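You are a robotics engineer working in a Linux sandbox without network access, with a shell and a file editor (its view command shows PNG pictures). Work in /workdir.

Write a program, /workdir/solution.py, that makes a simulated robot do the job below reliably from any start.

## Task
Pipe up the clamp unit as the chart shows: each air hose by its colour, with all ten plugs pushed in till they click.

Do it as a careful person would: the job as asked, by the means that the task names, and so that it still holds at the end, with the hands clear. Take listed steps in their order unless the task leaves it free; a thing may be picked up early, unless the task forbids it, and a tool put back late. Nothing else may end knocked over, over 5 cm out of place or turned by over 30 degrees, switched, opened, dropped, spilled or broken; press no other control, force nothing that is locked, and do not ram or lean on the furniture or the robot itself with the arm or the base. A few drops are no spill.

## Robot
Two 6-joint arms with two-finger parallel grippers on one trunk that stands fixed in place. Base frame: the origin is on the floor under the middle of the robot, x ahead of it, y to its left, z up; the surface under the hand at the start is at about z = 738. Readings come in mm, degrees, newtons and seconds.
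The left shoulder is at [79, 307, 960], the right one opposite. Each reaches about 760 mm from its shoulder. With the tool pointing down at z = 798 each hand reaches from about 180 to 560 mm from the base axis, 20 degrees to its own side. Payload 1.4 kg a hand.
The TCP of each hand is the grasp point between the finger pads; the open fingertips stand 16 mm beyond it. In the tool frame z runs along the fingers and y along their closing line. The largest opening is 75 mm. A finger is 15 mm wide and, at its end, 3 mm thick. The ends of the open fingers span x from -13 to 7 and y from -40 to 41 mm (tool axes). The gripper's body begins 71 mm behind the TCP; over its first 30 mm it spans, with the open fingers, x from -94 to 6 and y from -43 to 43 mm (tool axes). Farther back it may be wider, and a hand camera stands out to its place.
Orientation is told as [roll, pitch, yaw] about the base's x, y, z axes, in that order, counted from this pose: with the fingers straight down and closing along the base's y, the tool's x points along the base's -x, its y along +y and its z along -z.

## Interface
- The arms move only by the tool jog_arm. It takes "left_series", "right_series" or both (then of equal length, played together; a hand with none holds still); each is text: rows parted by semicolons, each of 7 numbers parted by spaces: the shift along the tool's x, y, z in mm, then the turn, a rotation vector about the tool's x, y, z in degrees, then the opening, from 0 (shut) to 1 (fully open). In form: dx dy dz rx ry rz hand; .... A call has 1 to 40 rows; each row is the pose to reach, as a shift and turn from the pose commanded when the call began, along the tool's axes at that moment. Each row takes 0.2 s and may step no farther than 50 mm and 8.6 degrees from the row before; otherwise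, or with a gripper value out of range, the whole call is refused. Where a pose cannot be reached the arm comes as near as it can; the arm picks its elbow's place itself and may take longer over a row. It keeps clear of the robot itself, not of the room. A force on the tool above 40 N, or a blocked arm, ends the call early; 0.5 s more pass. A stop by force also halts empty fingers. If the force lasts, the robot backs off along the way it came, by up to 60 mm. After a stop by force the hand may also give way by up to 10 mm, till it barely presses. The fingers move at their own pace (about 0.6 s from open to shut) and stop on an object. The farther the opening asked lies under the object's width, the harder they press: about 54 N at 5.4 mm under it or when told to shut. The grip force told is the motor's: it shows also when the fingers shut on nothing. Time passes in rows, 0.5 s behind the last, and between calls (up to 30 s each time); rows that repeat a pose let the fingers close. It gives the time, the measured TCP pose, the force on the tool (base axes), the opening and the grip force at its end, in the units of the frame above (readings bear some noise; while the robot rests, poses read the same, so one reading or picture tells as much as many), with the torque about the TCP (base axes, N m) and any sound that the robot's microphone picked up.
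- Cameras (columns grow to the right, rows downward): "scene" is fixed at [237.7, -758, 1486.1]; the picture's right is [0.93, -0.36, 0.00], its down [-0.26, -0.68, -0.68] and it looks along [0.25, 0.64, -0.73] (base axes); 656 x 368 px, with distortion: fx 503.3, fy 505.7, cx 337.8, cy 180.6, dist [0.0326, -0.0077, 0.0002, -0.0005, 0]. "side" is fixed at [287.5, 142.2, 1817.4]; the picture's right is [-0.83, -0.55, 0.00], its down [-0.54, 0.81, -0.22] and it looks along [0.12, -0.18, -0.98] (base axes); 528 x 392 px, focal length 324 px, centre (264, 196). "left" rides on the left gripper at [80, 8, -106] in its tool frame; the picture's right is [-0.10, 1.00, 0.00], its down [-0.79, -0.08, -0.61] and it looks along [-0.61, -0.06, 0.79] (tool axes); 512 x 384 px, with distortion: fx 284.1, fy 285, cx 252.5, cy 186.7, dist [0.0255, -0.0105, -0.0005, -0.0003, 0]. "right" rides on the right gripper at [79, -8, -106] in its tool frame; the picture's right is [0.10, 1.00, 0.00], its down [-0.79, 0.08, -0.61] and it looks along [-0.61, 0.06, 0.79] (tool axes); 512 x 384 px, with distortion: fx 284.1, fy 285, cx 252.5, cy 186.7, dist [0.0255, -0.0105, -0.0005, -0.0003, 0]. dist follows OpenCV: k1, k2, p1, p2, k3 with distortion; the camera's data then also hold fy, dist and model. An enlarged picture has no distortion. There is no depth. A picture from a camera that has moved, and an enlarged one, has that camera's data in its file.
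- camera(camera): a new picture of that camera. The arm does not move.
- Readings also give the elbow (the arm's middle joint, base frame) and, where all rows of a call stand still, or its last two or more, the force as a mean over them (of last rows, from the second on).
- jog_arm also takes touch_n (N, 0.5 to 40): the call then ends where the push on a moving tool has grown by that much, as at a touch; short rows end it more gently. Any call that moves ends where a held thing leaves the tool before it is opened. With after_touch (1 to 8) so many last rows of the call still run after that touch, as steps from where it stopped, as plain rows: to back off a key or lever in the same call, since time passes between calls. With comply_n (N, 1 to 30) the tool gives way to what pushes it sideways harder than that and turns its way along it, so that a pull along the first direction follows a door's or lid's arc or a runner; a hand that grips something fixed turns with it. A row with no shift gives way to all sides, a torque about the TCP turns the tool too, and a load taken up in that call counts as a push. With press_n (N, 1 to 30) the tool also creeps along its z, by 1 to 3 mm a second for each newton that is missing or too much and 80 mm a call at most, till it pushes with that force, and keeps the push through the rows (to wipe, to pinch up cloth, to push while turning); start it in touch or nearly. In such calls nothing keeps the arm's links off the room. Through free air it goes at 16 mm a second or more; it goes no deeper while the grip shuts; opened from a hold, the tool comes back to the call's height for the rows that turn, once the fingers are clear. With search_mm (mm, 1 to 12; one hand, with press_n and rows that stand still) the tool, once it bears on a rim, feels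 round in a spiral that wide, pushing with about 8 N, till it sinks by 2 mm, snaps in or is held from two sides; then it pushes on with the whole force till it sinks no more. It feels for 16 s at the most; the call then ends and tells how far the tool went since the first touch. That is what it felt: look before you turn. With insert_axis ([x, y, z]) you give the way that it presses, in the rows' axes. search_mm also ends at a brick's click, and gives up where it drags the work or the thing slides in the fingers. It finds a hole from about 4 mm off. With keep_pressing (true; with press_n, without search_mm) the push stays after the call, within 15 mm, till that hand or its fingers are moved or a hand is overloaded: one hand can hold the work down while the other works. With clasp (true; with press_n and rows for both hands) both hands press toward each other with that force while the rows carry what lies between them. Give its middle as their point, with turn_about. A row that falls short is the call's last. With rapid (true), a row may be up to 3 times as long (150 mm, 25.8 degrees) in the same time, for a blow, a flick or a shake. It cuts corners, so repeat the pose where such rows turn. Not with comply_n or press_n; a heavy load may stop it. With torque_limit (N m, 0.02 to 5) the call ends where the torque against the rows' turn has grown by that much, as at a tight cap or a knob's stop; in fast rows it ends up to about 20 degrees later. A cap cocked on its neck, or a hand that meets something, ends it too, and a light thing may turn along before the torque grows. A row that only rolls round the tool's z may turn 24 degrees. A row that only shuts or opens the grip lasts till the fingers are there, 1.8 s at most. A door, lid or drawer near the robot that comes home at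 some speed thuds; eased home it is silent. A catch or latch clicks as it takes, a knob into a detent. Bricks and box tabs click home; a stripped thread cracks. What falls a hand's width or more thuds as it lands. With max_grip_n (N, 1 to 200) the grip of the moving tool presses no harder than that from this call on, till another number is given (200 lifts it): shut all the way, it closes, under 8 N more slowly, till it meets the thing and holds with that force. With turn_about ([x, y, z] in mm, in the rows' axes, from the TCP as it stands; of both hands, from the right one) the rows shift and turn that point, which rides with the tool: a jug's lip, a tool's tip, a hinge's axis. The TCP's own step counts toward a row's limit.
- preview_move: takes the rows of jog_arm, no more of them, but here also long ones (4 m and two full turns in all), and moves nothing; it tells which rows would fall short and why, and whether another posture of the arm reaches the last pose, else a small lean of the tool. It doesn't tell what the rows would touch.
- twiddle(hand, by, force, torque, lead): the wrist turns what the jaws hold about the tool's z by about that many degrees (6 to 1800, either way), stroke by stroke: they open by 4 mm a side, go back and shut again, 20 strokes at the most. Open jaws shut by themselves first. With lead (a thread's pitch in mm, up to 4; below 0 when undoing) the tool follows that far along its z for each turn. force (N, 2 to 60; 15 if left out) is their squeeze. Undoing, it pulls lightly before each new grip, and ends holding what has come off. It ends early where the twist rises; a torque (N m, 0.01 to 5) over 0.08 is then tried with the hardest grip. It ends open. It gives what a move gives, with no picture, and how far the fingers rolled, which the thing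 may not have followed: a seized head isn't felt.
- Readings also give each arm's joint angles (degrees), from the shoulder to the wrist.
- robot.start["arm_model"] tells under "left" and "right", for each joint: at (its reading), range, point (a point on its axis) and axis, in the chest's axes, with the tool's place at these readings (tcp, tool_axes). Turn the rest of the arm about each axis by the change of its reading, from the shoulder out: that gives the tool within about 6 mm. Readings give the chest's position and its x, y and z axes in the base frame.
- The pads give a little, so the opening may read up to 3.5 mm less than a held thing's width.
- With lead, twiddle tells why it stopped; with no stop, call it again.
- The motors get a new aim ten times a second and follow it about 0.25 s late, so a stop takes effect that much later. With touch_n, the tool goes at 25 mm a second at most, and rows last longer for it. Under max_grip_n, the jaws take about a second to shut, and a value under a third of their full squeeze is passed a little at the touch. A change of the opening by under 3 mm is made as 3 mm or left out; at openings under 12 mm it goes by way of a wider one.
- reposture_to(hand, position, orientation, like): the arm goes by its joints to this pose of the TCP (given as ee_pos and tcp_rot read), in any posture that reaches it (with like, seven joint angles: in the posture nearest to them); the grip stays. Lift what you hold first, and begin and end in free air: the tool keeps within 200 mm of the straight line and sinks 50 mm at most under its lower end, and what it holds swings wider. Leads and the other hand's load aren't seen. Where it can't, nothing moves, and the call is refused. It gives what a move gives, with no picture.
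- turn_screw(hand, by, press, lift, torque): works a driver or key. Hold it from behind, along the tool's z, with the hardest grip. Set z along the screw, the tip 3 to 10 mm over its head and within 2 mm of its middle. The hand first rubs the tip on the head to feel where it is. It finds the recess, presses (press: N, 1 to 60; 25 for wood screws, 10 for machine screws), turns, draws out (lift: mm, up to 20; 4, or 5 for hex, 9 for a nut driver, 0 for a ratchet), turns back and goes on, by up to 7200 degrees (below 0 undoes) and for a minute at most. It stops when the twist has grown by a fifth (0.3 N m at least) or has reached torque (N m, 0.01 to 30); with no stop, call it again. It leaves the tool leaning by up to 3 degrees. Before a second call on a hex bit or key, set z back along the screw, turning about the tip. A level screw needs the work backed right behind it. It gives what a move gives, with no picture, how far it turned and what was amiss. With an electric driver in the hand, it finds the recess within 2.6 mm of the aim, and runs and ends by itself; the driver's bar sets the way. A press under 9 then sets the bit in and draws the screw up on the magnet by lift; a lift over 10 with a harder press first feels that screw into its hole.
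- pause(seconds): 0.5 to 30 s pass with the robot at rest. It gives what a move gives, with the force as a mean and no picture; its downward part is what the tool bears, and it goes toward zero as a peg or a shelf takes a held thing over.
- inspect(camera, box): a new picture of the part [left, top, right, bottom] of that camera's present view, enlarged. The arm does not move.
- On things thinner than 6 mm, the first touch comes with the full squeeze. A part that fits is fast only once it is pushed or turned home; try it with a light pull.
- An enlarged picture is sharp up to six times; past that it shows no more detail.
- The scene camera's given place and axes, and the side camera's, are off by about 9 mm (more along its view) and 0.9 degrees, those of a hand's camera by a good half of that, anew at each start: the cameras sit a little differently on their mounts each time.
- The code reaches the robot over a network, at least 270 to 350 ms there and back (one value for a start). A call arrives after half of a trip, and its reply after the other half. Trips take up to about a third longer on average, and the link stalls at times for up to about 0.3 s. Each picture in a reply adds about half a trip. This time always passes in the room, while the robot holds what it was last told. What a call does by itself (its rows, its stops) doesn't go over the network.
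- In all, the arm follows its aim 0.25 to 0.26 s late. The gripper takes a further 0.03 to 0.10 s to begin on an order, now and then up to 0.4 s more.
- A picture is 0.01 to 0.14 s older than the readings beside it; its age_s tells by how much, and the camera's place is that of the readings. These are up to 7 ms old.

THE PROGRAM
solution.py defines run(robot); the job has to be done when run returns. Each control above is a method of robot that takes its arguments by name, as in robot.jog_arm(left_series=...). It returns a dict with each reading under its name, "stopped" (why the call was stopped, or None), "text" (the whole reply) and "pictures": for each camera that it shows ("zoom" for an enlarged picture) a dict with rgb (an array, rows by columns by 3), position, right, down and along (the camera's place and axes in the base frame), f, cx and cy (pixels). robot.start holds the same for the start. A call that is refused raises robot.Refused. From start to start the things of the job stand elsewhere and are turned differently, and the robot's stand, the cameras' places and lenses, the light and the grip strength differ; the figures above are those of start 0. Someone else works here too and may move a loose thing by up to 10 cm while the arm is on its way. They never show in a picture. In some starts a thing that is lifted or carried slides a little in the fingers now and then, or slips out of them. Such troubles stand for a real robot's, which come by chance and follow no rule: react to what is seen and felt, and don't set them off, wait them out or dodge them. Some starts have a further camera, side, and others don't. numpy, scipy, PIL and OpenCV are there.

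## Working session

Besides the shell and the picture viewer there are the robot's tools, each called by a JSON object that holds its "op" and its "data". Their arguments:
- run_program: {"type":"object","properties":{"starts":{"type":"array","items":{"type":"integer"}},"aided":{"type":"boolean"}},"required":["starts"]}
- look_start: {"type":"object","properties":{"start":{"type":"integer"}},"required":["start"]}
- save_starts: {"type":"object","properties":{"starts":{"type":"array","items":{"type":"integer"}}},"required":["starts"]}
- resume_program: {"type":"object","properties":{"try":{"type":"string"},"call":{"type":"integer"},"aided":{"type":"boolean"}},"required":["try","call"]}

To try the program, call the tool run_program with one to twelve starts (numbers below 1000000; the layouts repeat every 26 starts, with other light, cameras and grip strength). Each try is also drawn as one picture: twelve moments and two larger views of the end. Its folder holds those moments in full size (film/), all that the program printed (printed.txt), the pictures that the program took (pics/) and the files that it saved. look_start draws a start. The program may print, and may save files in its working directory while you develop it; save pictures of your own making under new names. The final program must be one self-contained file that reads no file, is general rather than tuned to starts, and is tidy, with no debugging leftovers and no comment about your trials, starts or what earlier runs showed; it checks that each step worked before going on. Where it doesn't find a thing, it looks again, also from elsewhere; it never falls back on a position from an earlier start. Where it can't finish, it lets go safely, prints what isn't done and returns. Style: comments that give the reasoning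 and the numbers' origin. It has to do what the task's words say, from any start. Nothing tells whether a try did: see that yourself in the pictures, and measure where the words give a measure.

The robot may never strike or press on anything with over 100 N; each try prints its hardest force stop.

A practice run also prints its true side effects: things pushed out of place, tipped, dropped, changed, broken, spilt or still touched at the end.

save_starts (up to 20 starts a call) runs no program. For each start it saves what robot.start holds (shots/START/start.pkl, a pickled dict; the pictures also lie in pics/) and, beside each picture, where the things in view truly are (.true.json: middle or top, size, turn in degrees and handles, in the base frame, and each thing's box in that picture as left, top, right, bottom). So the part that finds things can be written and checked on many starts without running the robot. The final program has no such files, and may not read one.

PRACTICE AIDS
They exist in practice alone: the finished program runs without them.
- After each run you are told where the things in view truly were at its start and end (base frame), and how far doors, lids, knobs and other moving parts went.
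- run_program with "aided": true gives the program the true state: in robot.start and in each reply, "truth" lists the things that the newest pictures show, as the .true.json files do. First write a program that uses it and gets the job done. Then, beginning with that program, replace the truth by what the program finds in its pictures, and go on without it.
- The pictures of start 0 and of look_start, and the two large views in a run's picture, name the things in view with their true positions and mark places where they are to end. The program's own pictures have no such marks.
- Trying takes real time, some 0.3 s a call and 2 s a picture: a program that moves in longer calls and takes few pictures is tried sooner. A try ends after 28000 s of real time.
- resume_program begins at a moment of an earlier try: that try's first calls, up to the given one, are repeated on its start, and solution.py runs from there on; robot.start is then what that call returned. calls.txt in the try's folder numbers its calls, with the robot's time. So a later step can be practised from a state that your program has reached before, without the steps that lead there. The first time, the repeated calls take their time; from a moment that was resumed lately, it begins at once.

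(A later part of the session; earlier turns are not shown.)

{"op": "run_program", "data": {"starts": [621,622,623,624,625,626,627,628,629,630,631,632]}}

```text
start 621: the program ran to its end; ended at 1417 s after 649 calls; force stops 0; side effects: none; picture: runs/052_start621/film.png
truly, at the start (base frame, mm): black air hose middle [563.0, -213.0, 741.0]; black hose plug middle [586.0, -49.0, 745.0], turned 3.0 degrees; black hose plug middle [539.0, -378.0, 745.0], turned 9.0 degrees; blue air hose middle [627.0, -57.0, 741.0]; blue hose plug middle [668.0, 104.0, 745.0], turned -21.0 degrees; blue hose plug middle [587.0, -218.0, 745.0], turned -23.0 degrees; red air hose middle [632.0, -282.0, 743.0]; red hose plug middle [625.0, -116.0, 745.0], turned -173.0 degrees; red hose plug middle [623.0, -447.0, 745.0], turned -8.0 degrees; yellow air hose middle [622.0, -178.0, 741.0]; yellow hose plug middle [664.0, -19.0, 745.0], turned -5.0 degrees; yellow hose plug middle [560.0, -332.0, 745.0], turned -17.0 degrees; green air hose middle [687.0, -253.0, 741.0]; green hose plug middle [707.0, -88.0, 745.0], turned -16.0 degrees; green hose plug middle [667.0, -418.0, 745.0], turned -20.0 degrees; bronze element middle [577.0, 371.0, 758.0], turned -100.0 degrees
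truly, at the end (base frame, mm): black air hose middle [453.0, -112.0, 873.0]; black hose plug middle [403.0, -122.0, 782.0], turned 29.0 degrees; black hose plug middle [495.0, -102.0, 782.0], turned -71.0 degrees; blue air hose middle [475.0, 27.0, 865.0]; blue hose plug middle [517.0, 97.0, 782.0], turned -103.0 degrees; blue hose plug middle [418.0, -31.0, 782.0], turned 139.0 degrees; red air hose middle [459.0, -39.0, 871.0]; red hose plug middle [500.0, -2.0, 782.0], turned 124.0 degrees; red hose plug middle [410.0, -77.0, 782.0], turned -110.0 degrees; yellow air hose middle [430.0, -224.0, 870.0]; yellow hose plug middle [454.0, -268.0, 782.0], turned 139.0 degrees; yellow hose plug middle [395.0, -167.0, 782.0], turned 143.0 degrees; green air hose middle [419.0, -291.0, 865.0]; green hose plug middle [437.0, -366.0, 782.0], turned 74.0 degrees; green hose plug middle [387.0, -213.0, 782.0], turned 161.0 degrees
taking the red hose to port 2 with the right arm
taking the red hose to port CLAMP B with the left arm
taking the yellow hose to port 3 with the right arm
taking the yellow hose to port FEED A with the right arm
taking the black hose to port P with the right arm
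taking the black hose to port OUT with the right arm
shifting the blue hose with the right arm
taking the blue hose to port 1 with the right arm
taking the blue hose to port CLAMP A with the left arm
shifting the green hose with the right arm
taking the green hose to port 4 with the right arm
taking the green hose to port FEED B with the right arm
all ten plugs have clicked in

start 622: the program ran to its end; ended at 1257 s after 559 calls; force stops 0; side effects: none; picture: runs/052_start622/film.png
truly, at the start (base frame, mm): black air hose middle [550.0, -469.0, 783.0]; black hose plug middle [615.0, -572.0, 858.0], turned -44.0 degrees; black hose plug middle [405.0, -416.0, 759.0], turned -143.0 degrees; blue air hose middle [546.0, -315.0, 756.0]; blue hose plug middle [605.0, -159.0, 755.0], turned -109.0 degrees; blue hose plug middle [493.0, -471.0, 757.0], turned -111.0 degrees; red air hose middle [389.0, -512.0, 751.0]; red hose plug middle [529.0, -423.0, 755.0], turned 32.0 degrees; red hose plug middle [249.0, -602.0, 755.0], turned -47.0 degrees; yellow air hose middle [539.0, -467.0, 752.0]; yellow hose plug middle [659.0, -353.0, 755.0], turned -52.0 degrees; yellow hose plug middle [418.0, -582.0, 755.0], turned -54.0 degrees; green air hose middle [453.0, -592.0, 752.0]; green hose plug middle [576.0, -481.0, 755.0], turned -57.0 degrees; green hose plug middle [330.0, -704.0, 755.0], turned -61.0 degrees
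truly, at the end (base frame, mm): black air hose middle [354.0, -354.0, 883.0]; black hose plug middle [396.0, -370.0, 792.0], turned 130.0 degrees; black hose plug middle [311.0, -330.0, 792.0], turned 113.0 degrees; blue air hose middle [457.0, -248.0, 877.0]; blue hose plug middle [533.0, -223.0, 792.0], turned 160.0 degrees; blue hose plug middle [377.0, -267.0, 792.0], turned 120.0 degrees; red air hose middle [402.0, -299.0, 882.0]; red hose plug middle [460.0, -292.0, 792.0], turned 171.0 degrees; red hose plug middle [344.0, -299.0, 792.0], turned 119.0 degrees; yellow air hose middle [270.0, -423.0, 882.0]; yellow hose plug middle [278.0, -362.0, 792.0], turned -103.0 degrees; yellow hose plug middle [265.0, -478.0, 792.0], turned -65.0 degrees; green air hose middle [220.0, -473.0, 876.0]; green hose plug middle [244.0, -394.0, 793.0], turned -109.0 degrees; green hose plug middle [192.0, -547.0, 792.0], turned 177.0 degrees
taking the black hose to port P with the right arm
taking the black hose to port OUT with the right arm
taking the blue hose to port 1 with the right arm
taking the blue hose to port CLAMP A with the right arm
taking the red hose to port 2 with the right arm
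taking the red hose to port CLAMP B with the right arm
taking the yellow hose to port 3 with the right arm
taking the yellow hose to port FEED A with the right arm
taking the green hose to port FEED B with the right arm
taking the green hose to port 4 with the right arm
all ten plugs have clicked in

start 623: the program ran to its end; ended at 1353 s after 623 calls; force stops 0; side effects: none; picture: runs/052_start623/film.png
truly, at the start (base frame, mm): black air hose middle [525.0, -37.0, 742.0]; black hose plug middle [497.0, 126.0, 745.0], turned 0.0 degrees; black hose plug middle [554.0, -201.0, 745.0], turned -3.0 degrees; blue air hose middle [536.0, 89.0, 742.0]; blue hose plug middle [509.0, 252.0, 745.0], turned 0.0 degrees; blue hose plug middle [562.0, -75.0, 745.0], turned -1.0 degrees; red air hose middle [568.0, 22.0, 742.0]; red hose plug middle [551.0, 187.0, 745.0], turned -4.0 degrees; red hose plug middle [584.0, -143.0, 745.0], turned -5.0 degrees; yellow air hose middle [576.0, 123.0, 742.0]; yellow hose plug middle [545.0, 286.0, 745.0], turned 5.0 degrees; yellow hose plug middle [607.0, -40.0, 745.0], turned 2.0 degrees; green air hose middle [630.0, 7.0, 742.0]; green hose plug middle [632.0, 173.0, 745.0], turned -10.0 degrees; green hose plug middle [627.0, -159.0, 745.0], turned -14.0 degrees; bronze element middle [392.0, 546.0, 759.0], turned -85.0 degrees
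truly, at the end (base frame, mm): black air hose middle [389.0, 53.0, 874.0]; black hose plug middle [431.0, 67.0, 783.0], turned -148.0 degrees; black hose plug middle [347.0, 25.0, 783.0], turned -111.0 degrees; blue air hose middle [374.0, 191.0, 867.0]; blue hose plug middle [339.0, 117.0, 783.0], turned 29.0 degrees; blue hose plug middle [402.0, 266.0, 783.0], turned 40.0 degrees; red air hose middle [379.0, 119.0, 872.0]; red hose plug middle [343.0, 71.0, 783.0], turned 2.0 degrees; red hose plug middle [410.0, 166.0, 783.0], turned 27.0 degrees; yellow air hose middle [396.0, -60.0, 872.0]; yellow hose plug middle [351.0, -20.0, 783.0], turned -8.0 degrees; yellow hose plug middle [434.0, -102.0, 783.0], turned 8.0 degrees; green air hose middle [400.0, -134.0, 867.0]; green hose plug middle [442.0, -202.0, 783.0], turned 152.0 degrees; green hose plug middle [355.0, -66.0, 783.0], turned 146.0 degrees
taking the blue hose to port 1 with the left arm
taking the blue hose to port CLAMP A with the left arm
taking the red hose to port 2 with the left arm
taking the red hose to port CLAMP B with the right arm
taking the black hose to port P with the right arm
taking the black hose to port OUT with the right arm
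shifting the green hose with the right arm
taking the green hose to port 4 with the right arm
taking the green hose to port FEED B with the right arm
taking the yellow hose to port 3 with the left arm
taking the yellow hose to port FEED A with the left arm
all ten plugs have clicked in

start 624: the program ran to its end; ended at 1524 s after 661 calls; force stops 0; side effects: none; picture: runs/052_start624/film.png
truly, at the start (base frame, mm): black air hose middle [561.0, -183.0, 742.0]; black hose plug middle [564.0, -16.0, 745.0], turned -11.0 degrees; black hose plug middle [557.0, -348.0, 745.0], turned -14.0 degrees; blue air hose middle [587.0, -89.0, 742.0]; blue hose plug middle [581.0, 77.0, 745.0], turned -7.0 degrees; blue hose plug middle [592.0, -255.0, 745.0], turned -8.0 degrees; red air hose middle [614.0, -315.0, 742.0]; red hose plug middle [622.0, -149.0, 745.0], turned -13.0 degrees; red hose plug middle [605.0, -481.0, 745.0], turned -14.0 degrees; yellow air hose middle [654.0, -103.0, 742.0]; yellow hose plug middle [649.0, 63.0, 745.0], turned -4.0 degrees; yellow hose plug middle [659.0, -269.0, 745.0], turned -7.0 degrees; green air hose middle [697.0, -121.0, 742.0]; green hose plug middle [689.0, 45.0, 745.0], turned -7.0 degrees; green hose plug middle [705.0, -287.0, 745.0], turned -11.0 degrees; bronze element middle [523.0, 357.0, 758.0], turned -93.0 degrees
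truly, at the end (base frame, mm): black air hose middle [455.0, -140.0, 873.0]; black hose plug middle [497.0, -122.0, 783.0], turned -112.0 degrees; black hose plug middle [408.0, -153.0, 782.0], turned 174.0 degrees; blue air hose middle [461.0, 5.0, 865.0]; blue hose plug middle [495.0, 78.0, 782.0], turned -49.0 degrees; blue hose plug middle [413.0, -61.0, 783.0], turned 123.0 degrees; red air hose middle [454.0, -69.0, 872.0]; red hose plug middle [490.0, -22.0, 782.0], turned -142.0 degrees; red hose plug middle [410.0, -107.0, 782.0], turned 145.0 degrees; yellow air hose middle [444.0, -240.0, 872.0]; yellow hose plug middle [476.0, -292.0, 782.0], turned 26.0 degrees; yellow hose plug middle [406.0, -199.0, 783.0], turned -83.0 degrees; green air hose middle [442.0, -317.0, 867.0]; green hose plug middle [471.0, -391.0, 783.0], turned 118.0 degrees; green hose plug middle [404.0, -245.0, 782.0], turned 158.0 degrees
taking the black hose to port P with the right arm
taking the black hose to port OUT with the left arm
something keeps the black plug from port OUT
taking the red hose to port 2 with the right arm
taking the red hose to port CLAMP B with the left arm
taking the blue hose to port 1 with the right arm
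taking the blue hose to port CLAMP A with the left arm
shifting the yellow hose with the right arm
taking the yellow hose to port 3 with the right arm
taking the yellow hose to port FEED A with the right arm
shifting the green hose with the right arm
taking the green hose to port 4 with the right arm
taking the green hose to port FEED B with the right arm
all ten plugs have clicked in

start 625: the program ran to its end; ended at 1344 s after 612 calls; force stops 0; side effects: none; picture: runs/052_start625/film.png
truly, at the start (base frame, mm): black air hose middle [446.0, -35.0, 741.0]; black hose plug middle [432.0, 130.0, 744.0], turned -5.0 degrees; black hose plug middle [461.0, -200.0, 744.0], turned -8.0 degrees; blue air hose middle [452.0, 92.0, 741.0]; blue hose plug middle [434.0, 257.0, 744.0], turned -3.0 degrees; blue hose plug middle [470.0, -73.0, 744.0], turned -4.0 degrees; red air hose middle [516.0, -41.0, 741.0]; red hose plug middle [486.0, 122.0, 744.0], turned 0.0 degrees; red hose plug middle [545.0, -205.0, 744.0], turned -1.0 degrees; yellow air hose middle [520.0, 55.0, 741.0]; yellow hose plug middle [488.0, 218.0, 744.0], turned 5.0 degrees; yellow hose plug middle [551.0, -108.0, 744.0], turned 2.0 degrees; green air hose middle [569.0, -1.0, 741.0]; green hose plug middle [554.0, 164.0, 744.0], turned -7.0 degrees; green hose plug middle [583.0, -166.0, 744.0], turned -13.0 degrees; bronze element middle [315.0, 528.0, 758.0], turned -85.0 degrees
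truly, at the end (base frame, mm): black air hose middle [310.0, 37.0, 873.0]; black hose plug middle [355.0, 50.0, 782.0], turned -152.0 degrees; black hose plug middle [272.0, 6.0, 782.0], turned -75.0 degrees; blue air hose middle [302.0, 166.0, 865.0]; blue hose plug middle [264.0, 98.0, 782.0], turned -93.0 degrees; blue hose plug middle [326.0, 247.0, 782.0], turned 48.0 degrees; red air hose middle [296.0, 106.0, 870.0]; red hose plug middle [335.0, 148.0, 782.0], turned -162.0 degrees; red hose plug middle [268.0, 52.0, 782.0], turned -64.0 degrees; yellow air hose middle [318.0, -63.0, 868.0]; yellow hose plug middle [359.0, -121.0, 782.0], turned 138.0 degrees; yellow hose plug middle [276.0, -39.0, 782.0], turned -66.0 degrees; green air hose middle [332.0, -148.0, 865.0]; green hose plug middle [368.0, -221.0, 782.0], turned 77.0 degrees; green hose plug middle [280.0, -85.0, 782.0], turned -88.0 degrees; bronze element middle [315.0, 528.0, 758.0], turned -85.0 degrees
taking the blue hose to port 1 with the left arm
taking the blue hose to port CLAMP A with the left arm
taking the red hose to port 2 with the right arm
taking the red hose to port CLAMP B with the right arm
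taking the black hose to port P with the right arm
taking the black hose to port OUT with the left arm
taking the yellow hose to port 3 with the right arm
taking the yellow hose to port FEED A with the left arm
taking the green hose to port 4 with the right arm
taking the green hose to port FEED B with the right arm
all ten plugs have clicked in

start 626: the program ran to its end; ended at 1288 s after 581 calls; force stops 0; side effects: none; picture: runs/052_start626/film.png
truly, at the start (base frame, mm): black air hose middle [375.0, -55.0, 741.0]; black hose plug middle [387.0, 110.0, 745.0], turned -14.0 degrees; black hose plug middle [363.0, -221.0, 745.0], turned -17.0 degrees; blue air hose middle [457.0, 110.0, 741.0]; blue hose plug middle [489.0, 272.0, 745.0], turned -13.0 degrees; blue hose plug middle [414.0, -50.0, 745.0], turned -16.0 degrees; red air hose middle [441.0, 14.0, 744.0]; red hose plug middle [409.0, 176.0, 745.0], turned -73.0 degrees; red hose plug middle [445.0, -151.0, 745.0], turned -8.0 degrees; yellow air hose middle [491.0, 34.0, 741.0]; yellow hose plug middle [497.0, 199.0, 745.0], turned -8.0 degrees; yellow hose plug middle [484.0, -132.0, 745.0], turned -11.0 degrees; green air hose middle [538.0, -72.0, 741.0]; green hose plug middle [528.0, 93.0, 745.0], turned -6.0 degrees; green hose plug middle [549.0, -238.0, 745.0], turned -10.0 degrees; hose chart middle [681.0, 16.0, 869.0], turned -92.0 degrees
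truly, at the end (base frame, mm): black air hose middle [270.0, 28.0, 872.0]; black hose plug middle [231.0, 25.0, 782.0], turned -166.0 degrees; black hose plug middle [320.0, 53.0, 782.0], turned 18.0 degrees; blue air hose middle [288.0, 180.0, 865.0]; blue hose plug middle [237.0, 116.0, 782.0], turned -96.0 degrees; blue hose plug middle [322.0, 253.0, 782.0], turned 105.0 degrees; red air hose middle [276.0, 101.0, 870.0]; red hose plug middle [234.0, 70.0, 782.0], turned -112.0 degrees; red hose plug middle [315.0, 153.0, 782.0], turned 77.0 degrees; yellow air hose middle [262.0, -75.0, 871.0]; yellow hose plug middle [296.0, -116.0, 782.0], turned -173.0 degrees; yellow hose plug middle [227.0, -21.0, 782.0], turned 77.0 degrees; green air hose middle [251.0, -144.0, 866.0]; green hose plug middle [224.0, -68.0, 782.0], turned -105.0 degrees; green hose plug middle [289.0, -216.0, 782.0], turned -57.0 degrees; bronze element middle [355.0, 532.0, 758.0], turned -94.0 degrees
shifting the green hose with the left arm
taking the green hose to port 4 with the left arm
taking the green hose to port FEED B with the right arm
taking the yellow hose to port 3 with the left arm
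taking the yellow hose to port FEED A with the left arm
taking the black hose to port P with the left arm
taking the black hose to port OUT with the right arm
taking the red hose to port 2 with the left arm
taking the red hose to port CLAMP B with the right arm
taking the blue hose to port 1 with the left arm
taking the blue hose to port CLAMP A with the left arm
all ten plugs have clicked in

start 627: the program ran to its end; ended at 1351 s after 606 calls; force stops 0; side effects: none; picture: runs/052_start627/film.png
truly, at the start (base frame, mm): black air hose middle [470.0, -170.0, 736.0]; black hose plug middle [492.0, -6.0, 739.0], turned -17.0 degrees; black hose plug middle [446.0, -335.0, 739.0], turned -21.0 degrees; blue air hose middle [537.0, -33.0, 736.0]; blue hose plug middle [573.0, 129.0, 739.0], turned -21.0 degrees; blue hose plug middle [500.0, -195.0, 739.0], turned -23.0 degrees; red air hose middle [551.0, -201.0, 736.0]; red hose plug middle [580.0, -38.0, 739.0], turned -20.0 degrees; red hose plug middle [522.0, -365.0, 739.0], turned -21.0 degrees; yellow air hose middle [611.0, -17.0, 736.0]; yellow hose plug middle [634.0, 148.0, 739.0], turned -14.0 degrees; yellow hose plug middle [588.0, -181.0, 739.0], turned -17.0 degrees; green air hose middle [611.0, -201.0, 736.0]; green hose plug middle [636.0, -37.0, 739.0], turned -18.0 degrees; green hose plug middle [587.0, -365.0, 739.0], turned -22.0 degrees; bronze element middle [486.0, 407.0, 752.0], turned -98.0 degrees
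truly, at the end (base frame, mm): black air hose middle [375.0, -82.0, 867.0]; black hose plug middle [419.0, -68.0, 776.0], turned -157.0 degrees; black hose plug middle [328.0, -91.0, 776.0], turned 142.0 degrees; blue air hose middle [396.0, 61.0, 858.0]; blue hose plug middle [340.0, 0.0, 776.0], turned -85.0 degrees; blue hose plug middle [434.0, 132.0, 776.0], turned 107.0 degrees; red air hose middle [381.0, -12.0, 865.0]; red hose plug middle [421.0, 32.0, 776.0], turned -149.0 degrees; red hose plug middle [334.0, -46.0, 776.0], turned 148.0 degrees; yellow air hose middle [356.0, -188.0, 866.0]; yellow hose plug middle [384.0, -234.0, 776.0], turned -148.0 degrees; yellow hose plug middle [321.0, -137.0, 776.0], turned 138.0 degrees; green air hose middle [349.0, -257.0, 860.0]; green hose plug middle [370.0, -334.0, 776.0], turned 109.0 degrees; green hose plug middle [315.0, -182.0, 776.0], turned 165.0 degrees
taking the green hose to port 4 with the right arm
taking the green hose to port FEED B with the right arm
taking the red hose to port 2 with the right arm
taking the red hose to port CLAMP B with the left arm
taking the blue hose to port 1 with the left arm
taking the blue hose to port CLAMP A with the left arm
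shifting the yellow hose with the right arm
taking the yellow hose to port 3 with the right arm
taking the yellow hose to port FEED A with the left arm
taking the black hose to port P with the right arm
taking the black hose to port OUT with the left arm
all ten plugs have clicked in

start 628: the program ran to its end; ended at 1790 s after 774 calls; force stops 0; side effects: none; picture: runs/052_start628/film.png
truly, at the start (base frame, mm): black air hose middle [618.0, -62.0, 751.0]; black hose plug middle [633.0, 103.0, 754.0], turned -15.0 degrees; black hose plug middle [602.0, -227.0, 754.0], turned -18.0 degrees; blue air hose middle [655.0, 45.0, 751.0]; blue hose plug middle [660.0, 211.0, 754.0], turned -10.0 degrees; blue hose plug middle [650.0, -121.0, 754.0], turned -12.0 degrees; red air hose middle [673.0, -39.0, 751.0]; red hose plug middle [679.0, 127.0, 754.0], turned -12.0 degrees; red hose plug middle [667.0, -205.0, 754.0], turned -13.0 degrees; yellow air hose middle [725.0, 21.0, 751.0]; yellow hose plug middle [751.0, 185.0, 754.0], turned -15.0 degrees; yellow hose plug middle [698.0, -143.0, 754.0], turned -18.0 degrees; green air hose middle [760.0, -50.0, 751.0]; green hose plug middle [765.0, 116.0, 754.0], turned -11.0 degrees; green hose plug middle [755.0, -216.0, 754.0], turned -15.0 degrees; bronze element middle [566.0, 486.0, 767.0], turned -92.0 degrees
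truly, at the end (base frame, mm): black air hose middle [503.0, -9.0, 883.0]; black hose plug middle [456.0, -25.0, 791.0], turned -34.0 degrees; black hose plug middle [545.0, 7.0, 792.0], turned 56.0 degrees; blue air hose middle [510.0, 132.0, 873.0]; blue hose plug middle [460.0, 67.0, 791.0], turned -30.0 degrees; blue hose plug middle [540.0, 207.0, 791.0], turned 65.0 degrees; red air hose middle [503.0, 59.0, 880.0]; red hose plug middle [537.0, 107.0, 791.0], turned -131.0 degrees; red hose plug middle [458.0, 20.0, 791.0], turned 159.0 degrees; yellow air hose middle [500.0, -117.0, 879.0]; yellow hose plug middle [526.0, -163.0, 791.0], turned 97.0 degrees; yellow hose plug middle [454.0, -71.0, 791.0], turned -173.0 degrees; green air hose middle [781.0, -51.0, 751.0]; green hose plug middle [771.0, 114.0, 754.0], turned 5.0 degrees; green hose plug middle [777.0, -217.0, 754.0], turned -4.0 degrees
shifting the black hose with the left arm
taking the black hose to port P with the left arm
taking the black hose to port OUT with the left arm
shifting the red hose with the left arm
the fingers do not get round the red plug
drawing the yellow hose nearer with the left arm
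drawing the yellow hose nearer with the left arm
drawing the red hose nearer with the right arm
shifting the red hose with the right arm
taking the red hose to port 2 with the right arm
taking the red hose to port CLAMP B with the left arm
shifting the blue hose with the left arm
the fingers do not get round the blue plug
taking the blue hose to port 1 with the left arm
taking the blue hose to port CLAMP A with the left arm
drawing the yellow hose nearer with the right arm
shifting the yellow hose with the right arm
taking the yellow hose to port 3 with the right arm
shifting the yellow hose with the right arm
taking the yellow hose to port FEED A with the right arm
no plug is found within reach
no plug is found within reach
no plug is found within reach
no plug is found within reach
no plug is found within reach
no plug is found within reach
not done: green into FEED B, green into 4

start 629: the program ran to its end; ended at 1410 s after 669 calls; force stops 0; side effects: none; picture: runs/052_start629/film.png
truly, at the start (base frame, mm): black air hose middle [519.0, -220.0, 737.0]; black hose plug middle [492.0, -57.0, 743.0], turned 174.0 degrees; black hose plug middle [527.0, -385.0, 740.0], turned -5.0 degrees; blue air hose middle [539.0, 32.0, 737.0]; blue hose plug middle [530.0, 198.0, 740.0], turned 8.0 degrees; blue hose plug middle [552.0, -133.0, 740.0], turned 13.0 degrees; red air hose middle [597.0, -196.0, 737.0]; red hose plug middle [597.0, -30.0, 740.0], turned -10.0 degrees; red hose plug middle [596.0, -362.0, 740.0], turned -11.0 degrees; yellow air hose middle [624.0, -93.0, 737.0]; yellow hose plug middle [631.0, 73.0, 740.0], turned -9.0 degrees; yellow hose plug middle [616.0, -259.0, 740.0], turned -11.0 degrees; green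 air hose middle [655.0, -158.0, 737.0]; green hose plug middle [662.0, 8.0, 740.0], turned 7.0 degrees; green hose plug middle [649.0, -324.0, 740.0], turned 11.0 degrees; bronze element middle [481.0, 402.0, 753.0], turned -93.0 degrees
truly, at the end (base frame, mm): black air hose middle [411.0, -96.0, 868.0]; black hose plug middle [453.0, -77.0, 778.0], turned -151.0 degrees; black hose plug middle [363.0, -108.0, 778.0], turned 153.0 degrees; blue air hose middle [417.0, 49.0, 860.0]; blue hose plug middle [368.0, -16.0, 777.0], turned -79.0 degrees; blue hose plug middle [451.0, 123.0, 777.0], turned 130.0 degrees; red air hose middle [409.0, -14.0, 866.0]; red hose plug middle [366.0, -62.0, 778.0], turned 88.0 degrees; red hose plug middle [446.0, 23.0, 777.0], turned -60.0 degrees; yellow air hose middle [402.0, -205.0, 866.0]; yellow hose plug middle [431.0, -246.0, 778.0], turned -174.0 degrees; yellow hose plug middle [361.0, -153.0, 777.0], turned 140.0 degrees; green air hose middle [392.0, -284.0, 859.0]; green hose plug middle [425.0, -346.0, 777.0], turned 167.0 degrees; green hose plug middle [358.0, -200.0, 778.0], turned 131.0 degrees; bronze element middle [481.0, 402.0, 753.0], turned -93.0 degrees
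taking the green hose to port 4 with the right arm
taking the green hose to port FEED B with the right arm
the fingers do not get round the green plug
taking the green hose to port FEED B with the right arm
something keeps the green plug from port FEED B
taking the yellow hose to port 3 with the right arm
taking the yellow hose to port FEED A with the right arm
taking the red hose to port 2 with the right arm
taking the red hose to port CLAMP B with the left arm
taking the black hose to port P with the right arm
taking the black hose to port OUT with the left arm
taking the blue hose to port 1 with the left arm
taking the blue hose to port CLAMP A with the left arm
all ten plugs have clicked in

start 630: the program ran to its end; ended at 1332 s after 611 calls; force stops 0; side effects: none; picture: runs/052_start630/film.png
truly, at the start (base frame, mm): black air hose middle [497.0, -90.0, 739.0]; black hose plug middle [514.0, 75.0, 742.0], turned -15.0 degrees; black hose plug middle [480.0, -255.0, 742.0], turned -19.0 degrees; blue air hose middle [553.0, 16.0, 739.0]; blue hose plug middle [580.0, 180.0, 742.0], turned -18.0 degrees; blue hose plug middle [525.0, -148.0, 742.0], turned -20.0 degrees; red air hose middle [581.0, -165.0, 739.0]; red hose plug middle [584.0, 1.0, 742.0], turned -1.0 degrees; red hose plug middle [579.0, -331.0, 742.0], turned -2.0 degrees; yellow air hose middle [650.0, 27.0, 739.0]; yellow hose plug middle [674.0, 191.0, 742.0], turned -9.0 degrees; yellow hose plug middle [647.0, -138.0, 742.0], turned 10.0 degrees; green air hose middle [633.0, -58.0, 739.0]; green hose plug middle [649.0, 106.0, 742.0], turned -5.0 degrees; green hose plug middle [643.0, -224.0, 742.0], turned 24.0 degrees; bronze element middle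 [502.0, 460.0, 755.0], turned -97.0 degrees
truly, at the end (base frame, mm): black air hose middle [401.0, -33.0, 870.0]; black hose plug middle [444.0, -17.0, 779.0], turned -155.0 degrees; black hose plug middle [354.0, -42.0, 779.0], turned 153.0 degrees; blue air hose middle [411.0, 116.0, 864.0]; blue hose plug middle [365.0, 50.0, 779.0], turned 28.0 degrees; blue hose plug middle [456.0, 183.0, 779.0], turned 12.0 degrees; red air hose middle [404.0, 41.0, 869.0]; red hose plug middle [444.0, 84.0, 779.0], turned -180.0 degrees; red hose plug middle [359.0, 4.0, 779.0], turned 169.0 degrees; yellow air hose middle [383.0, -140.0, 869.0]; yellow hose plug middle [413.0, -184.0, 779.0], turned -164.0 degrees; yellow hose plug middle [348.0, -87.0, 779.0], turned 148.0 degrees; green air hose middle [373.0, -208.0, 864.0]; green hose plug middle [401.0, -284.0, 779.0], turned 139.0 degrees; green hose plug middle [343.0, -133.0, 779.0], turned 130.0 degrees
taking the blue hose to port 1 with the left arm
taking the blue hose to port CLAMP A with the left arm
taking the red hose to port 2 with the right arm
taking the red hose to port CLAMP B with the right arm
taking the green hose to port 4 with the right arm
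taking the green hose to port FEED B with the right arm
taking the black hose to port P with the right arm
taking the black hose to port OUT with the left arm
shifting the yellow hose with the right arm
taking the yellow hose to port 3 with the right arm
taking the yellow hose to port FEED A with the left arm
something keeps the yellow plug from port FEED A
all ten plugs have clicked in

start 631: the program ran to its end; ended at 1397 s after 629 calls; force stops 0; side effects: none; picture: runs/052_start631/film.png
truly, at the start (base frame, mm): black air hose middle [408.0, -159.0, 752.0]; black hose plug middle [309.0, -28.0, 755.0], turned -20.0 degrees; black hose plug middle [482.0, -306.0, 740.0], turned -69.0 degrees; blue air hose middle [445.0, -14.0, 738.0]; blue hose plug middle [420.0, 150.0, 739.0], turned 13.0 degrees; blue hose plug middle [508.0, -163.0, 746.0], turned 108.0 degrees; red air hose middle [439.0, -105.0, 749.0]; red hose plug middle [294.0, -60.0, 765.0], turned 85.0 degrees; red hose plug middle [518.0, -232.0, 741.0], turned -167.0 degrees; yellow air hose middle [523.0, -88.0, 736.0]; yellow hose plug middle [502.0, 77.0, 739.0], turned 15.0 degrees; yellow hose plug middle [537.0, -253.0, 739.0], turned 10.0 degrees; green air hose middle [558.0, -152.0, 736.0]; green hose plug middle [556.0, 14.0, 739.0], turned 1.0 degrees; green hose plug middle [560.0, -318.0, 739.0], turned 10.0 degrees; bronze element middle [327.0, 428.0, 753.0], turned -86.0 degrees
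truly, at the end (base frame, mm): black air hose middle [319.0, -63.0, 868.0]; black hose plug middle [362.0, -50.0, 777.0], turned -163.0 degrees; black hose plug middle [277.0, -92.0, 777.0], turned -88.0 degrees; blue air hose middle [298.0, 75.0, 860.0]; blue hose plug middle [335.0, 148.0, 777.0], turned -135.0 degrees; blue hose plug middle [270.0, 0.0, 777.0], turned -57.0 degrees; red air hose middle [306.0, 3.0, 866.0]; red hose plug middle [342.0, 48.0, 777.0], turned -121.0 degrees; red hose plug middle [274.0, -46.0, 777.0], turned -121.0 degrees; yellow air hose middle [328.0, -180.0, 865.0]; yellow hose plug middle [281.0, -138.0, 777.0], turned 81.0 degrees; yellow hose plug middle [363.0, -221.0, 777.0], turned -86.0 degrees; green air hose middle [338.0, -247.0, 858.0]; green hose plug middle [370.0, -321.0, 777.0], turned 26.0 degrees; green hose plug middle [285.0, -184.0, 777.0], turned -74.0 degrees; bronze element middle [327.0, 428.0, 753.0], turned -86.0 degrees
shifting the blue hose with the right arm
taking the blue hose to port 1 with the right arm
taking the blue hose to port CLAMP A with the left arm
taking the red hose to port 2 with the right arm
taking the red hose to port CLAMP B with the right arm
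taking the black hose to port P with the right arm
taking the black hose to port OUT with the left arm
taking the yellow hose to port 3 with the right arm
taking the yellow hose to port FEED A with the right arm
taking the green hose to port 4 with the right arm
taking the green hose to port FEED B with the right arm
all ten plugs have clicked in

start 632: the program ran to its end; ended at 2167 s after 968 calls; force stops 0; side effects: none; picture: runs/052_start632/film.png
truly, at the start (base frame, mm): black air hose middle [358.0, -309.0, 743.0]; black hose plug middle [392.0, -147.0, 746.0], turned -21.0 degrees; black hose plug middle [325.0, -472.0, 746.0], turned -25.0 degrees; blue air hose middle [432.0, -82.0, 743.0]; blue hose plug middle [453.0, 83.0, 746.0], turned -16.0 degrees; blue hose plug middle [411.0, -246.0, 746.0], turned -17.0 degrees; red air hose middle [428.0, -279.0, 743.0]; red hose plug middle [452.0, -115.0, 746.0], turned -18.0 degrees; red hose plug middle [405.0, -443.0, 746.0], turned -19.0 degrees; yellow air hose middle [500.0, -139.0, 743.0]; yellow hose plug middle [528.0, 24.0, 746.0], turned -16.0 degrees; yellow hose plug middle [471.0, -303.0, 746.0], turned -19.0 degrees; green air hose middle [466.0, -209.0, 743.0]; green hose plug middle [491.0, -45.0, 746.0], turned -18.0 degrees; green hose plug middle [440.0, -373.0, 746.0], turned -22.0 degrees; bronze element middle [408.0, 311.0, 759.0], turned -101.0 degrees
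truly, at the end (base frame, mm): black air hose middle [266.0, -175.0, 874.0]; black hose plug middle [221.0, -177.0, 783.0], turned -107.0 degrees; black hose plug middle [313.0, -160.0, 784.0], turned -9.0 degrees; blue air hose middle [297.0, -31.0, 866.0]; blue hose plug middle [239.0, -86.0, 783.0], turned -105.0 degrees; blue hose plug middle [340.0, 39.0, 783.0], turned 84.0 degrees; red air hose middle [281.0, -102.0, 872.0]; red hose plug middle [229.0, -132.0, 783.0], turned 76.0 degrees; red hose plug middle [321.0, -59.0, 784.0], turned -136.0 degrees; yellow air hose middle [235.0, -284.0, 871.0]; yellow hose plug middle [212.0, -222.0, 783.0], turned -142.0 degrees; yellow hose plug middle [268.0, -324.0, 783.0], turned 106.0 degrees; green air hose middle [214.0, -337.0, 863.0]; green hose plug middle [248.0, -422.0, 784.0], turned -122.0 degrees; green hose plug middle [203.0, -267.0, 783.0], turned 55.0 degrees; bronze element middle [408.0, 311.0, 759.0], turned -101.0 degrees
taking the green hose to port FEED B with the right arm
the fingers do not get round the green plug
taking the green hose to port FEED B with the right arm
taking the green hose to port FEED A with the right arm
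taking the green hose to port 4 with the left arm
taking the yellow hose to port 3 with the left arm
shifting the yellow hose with the right arm
taking the yellow hose to port FEED A with the left arm
shifting the black hose with the right arm
taking the black hose to port P with the left arm
shifting the black hose with the right arm
taking the black hose to port OUT with the left arm
something keeps the black plug from port OUT
the black plug did not click in port OUT
the black plug did not click in port OUT
the black plug does not go into port OUT
taking the black hose to port OUT with the left arm
shifting the red hose with the right arm
taking the red hose to port 2 with the left arm
the red plug did not click in port 2
taking the red hose to port CLAMP B with the left arm
taking the blue hose to port 1 with the left arm
taking the blue hose to port CLAMP A with the left arm
all ten plugs have clicked in
```

```bash
cd /workdir; ls runs/052_start628 runs/052_start628/film; ls runs/052_start628/pics | wc -l; cat src/g_plan.py | sed -n 230,346p
```

```text
runs/052_start628:
calls.txt
film
film.png
pics
printed.txt
solution.py

runs/052_start628/film:
00_0s.png
01_38s.png
02_90s.png
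03_136s.png
04_264s.png
05_379s.png
06_626s.png
07_878s.png
08_1082s.png
09_1265s.png
10_1565s.png
11_1790s.png
756
    """The best way for one arm to draw a far hose nearer, with its shut fingertips set down behind it."""

    def __init__(self, obstacles, colour, curve, other_curves):
        self.arm, self.colour, self.cost = obstacles.arm, colour, np.inf
        for k, share in itertools.product(range(2, len(curve) - 2, 3), (1, 0.55)):
            across = unit(np.cross(UP, curve[k + 2] - curve[k - 2]))
            way = unit(-np.sign(across[0]) * across - [1, 0, 0])
            start = curve[k] * [1, 1, 0] - 16 * way
            length = share * min((start[0] - 165) / -way[0], 220)       # nearer, the ports would be in the hand's way
            if length < 40 or curve[k, 2] > 25:
                continue
            steps = np.arange(0, length, 4)
            met = steps[ball_distance(start + np.outer(steps, way), as_balls(other_curves, 0)) < 12]
            if len(met) and met[0] > 70:                                # stop short of the next hose if that helps
                length, met = met[0] - 25, []
            stroke = start + np.outer(np.linspace(0, length, 8), way)
            q = self.postures(obstacles, np.vstack([start + 35 * UP + 10 * way, stroke, stroke[-1] + 45 * UP]))
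            room = 0 if q is None else obstacles.gaps(q, 0.0)[2].min()
            if room < 15:                                               # the camera would hook into an arch
                continue
            cost = (obstacles.unease(q, 0.0).mean() / 2 + (k - len(curve) // 2) ** 2 / 8 + 150 * (len(met) > 0)
                    + 1500 / length + max(0, 40 - room) ** 2 / 5 + obstacles.bad_luck(start, way))
            if cost < self.cost:
                self.cost, self.place, self.side, self.q = cost, start, way, q

    def postures(self, obstacles, places):
        """For each place of the fingertips the steepest hand that reaches it, its flat side towards the hose."""
        model = self.arm.model
        out = unit((places - model.shoulder()) * [1, 1, 0])[:, None]
        pitch = np.radians(np.arange(0, 58, 0.25))[:, None]
        options = []
        for flip in (1, -1):
            R = frame_round(np.sin(pitch) * out - np.cos(pitch) * UP, flip * np.cross(UP, out))
            q = model.joints(places[:, None] + 4.4 * UP - 13 * R[..., 2], R)
            merit = np.where(in_range(q, 4), np.minimum(q[..., 2], 45) - 10 * pitch[:, 0], -np.inf)
            if np.isfinite(merit.max(1)).all():
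                options.append(q[np.arange(len(q)), merit.argmax(1)])
        return min(options, key=lambda q: obstacles.unease(q, 0.0).sum(), default=None)


class Restart:
    """Giving up a begun hose whose free end is not to be had: its plug will be pulled out and set in afresh."""

    def __init__(self, colour, cost):
        self.colour, self.cost = colour, cost


def push_lead(arm, q, point, force):
    """How far the command has to lead the joints for this point of the tool to push with this force."""
    return levers(arm.sign, q, point) @ (arm.model.axes @ force) / 1000 / STIFFNESS


def bear_down(arm, q, held, force, askance=0.0):
    """The lead that pushes the held plug down, and by the share askance away from the robot.

    The command then lies far beyond the hand, and the robot has to accept that pose, too: so its room is told."""
    lead = push_lead(arm, q, held.at(COLLAR), force * (askance * arm.model.axes[0] - UP))
    lead += arm.lead(np.clip(lead, -1, 1))
    return lead, np.min([self_clearance(arm, q + share * lead) for share in (0.4, 0.7, 1)], 0)


def overreach(arm, q, command):
    """Over 1 where the robot, after half a second, takes the arm for blocked: at 195 mm or 27 degrees of lead."""
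    shift = forward(arm.sign, command)[0] - forward(arm.sign, q)[0]
    return np.maximum(norm(shift) / 195, abs(command - q).max(-1) / 27)


def pulling(arm, q, held):
    """A cost for postures in which the robot would not let the arm pull this plug with 20 N."""
    q = np.nan_to_num(q)
    lead, room = bear_down(arm, q, held, -20)
    return np.minimum(300, 400 * np.maximum(0, overreach(arm, q, q + lead) - 1) + 10 * np.maximum(0, -room))


def setting(obstacles, held, port):
    """The cost of setting this plug into the port with the hand on each of the SIDES."""
    arm = obstacles.arm
    p, R = tool_for(held, seated_plug(held.colour, port).p, UP, SIDES)
    q = arm.model.joints(p, R)
    cost = obstacles.unease(q, OPENING) + 0.3 * obstacles.unease(arm.model.joints(p + 40 * UP, R), OPENING)
    valid = cost < IMPOSSIBLE
    q = q[valid]
    lead, room = bear_down(arm, q, held, 28)        # a plug takes up to 25 N
    cost[valid] += (100 * np.maximum(0, 6 - bear_down(arm, q, held, 28, 0.28)[1]) + 2 * np.maximum(0, 10 - room)
                    + 100 * np.maximum(0, overreach(arm, q, q + lead) - 1) ** 2)
    return np.where(cost < IMPOSSIBLE, cost + obstacles.bad_luck(port_top(port), SIDES), np.inf)


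def hanging_end(axes):
    """From a held plug with this axis to the tip of the one that hangs from it, as a weighted elastic rod bends."""
    return 110 * unit(axes * [1, 1, 0]) - (200 + 1.07 * angle_between(axes, UP))[..., None] * UP


def over_port(arm, held, port, side):
    return arm.model.joints(*tool_for(held, seated_plug(held.colour, port).p + 45 * UP, UP, side))


def leaning(obstacles, held, spot, outward, later):
    """A posture, not far from the later one, in which the hose leans outward and would hang down to about this spot."""
    rng = np.random.default_rng(0)
    # What is tried: the plug's tilt, the way that it leans, the hand's roll about it, and a miss of the spot.
    lowest, highest = (15, -360, -105, -300, -300, -300), (90, 360, 105, 300, 300, 300)
    trials = rng.uniform(lowest, highest, (30000, 6))
    trials[:, 3:] *= rng.uniform(0, 0.6, (len(trials), 1))
    for scatter in (12, 5, 0):
        tilt, way, roll, miss = *trials.T[:3], trials[:, 3:]
        axes = turn(tilt[:, None] * heading(way + 90)) @ UP
        q = obstacles.arm.model.joints(*tool_for(held, spot + miss - hanging_end(axes), axes, from_above(axes, roll)))
        cost = ((angle_between(heading(way), outward) / 12) ** 2 + norm(miss) / 2 + 0.3 * abs(q - later).max(1)
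                + np.maximum(0, min(0, UNIT_EDGE - spot[0]) - miss[:, 0]) + np.maximum(0, 40 - tilt))
        best = np.argsort(np.where(in_range(q, 5), cost, np.inf))[:1000]
        cost = np.nan_to_num(cost[best]) + obstacles.unease(q[best], OPENING)
        best = best[np.argsort(cost)[:20]]
        trials = np.clip(np.tile(trials[best], (200, 1)) + scatter * rng.normal(size=(4000, 6)), lowest, highest)
    return q[best[0]] if cost.min() < IMPOSSIBLE else later
```

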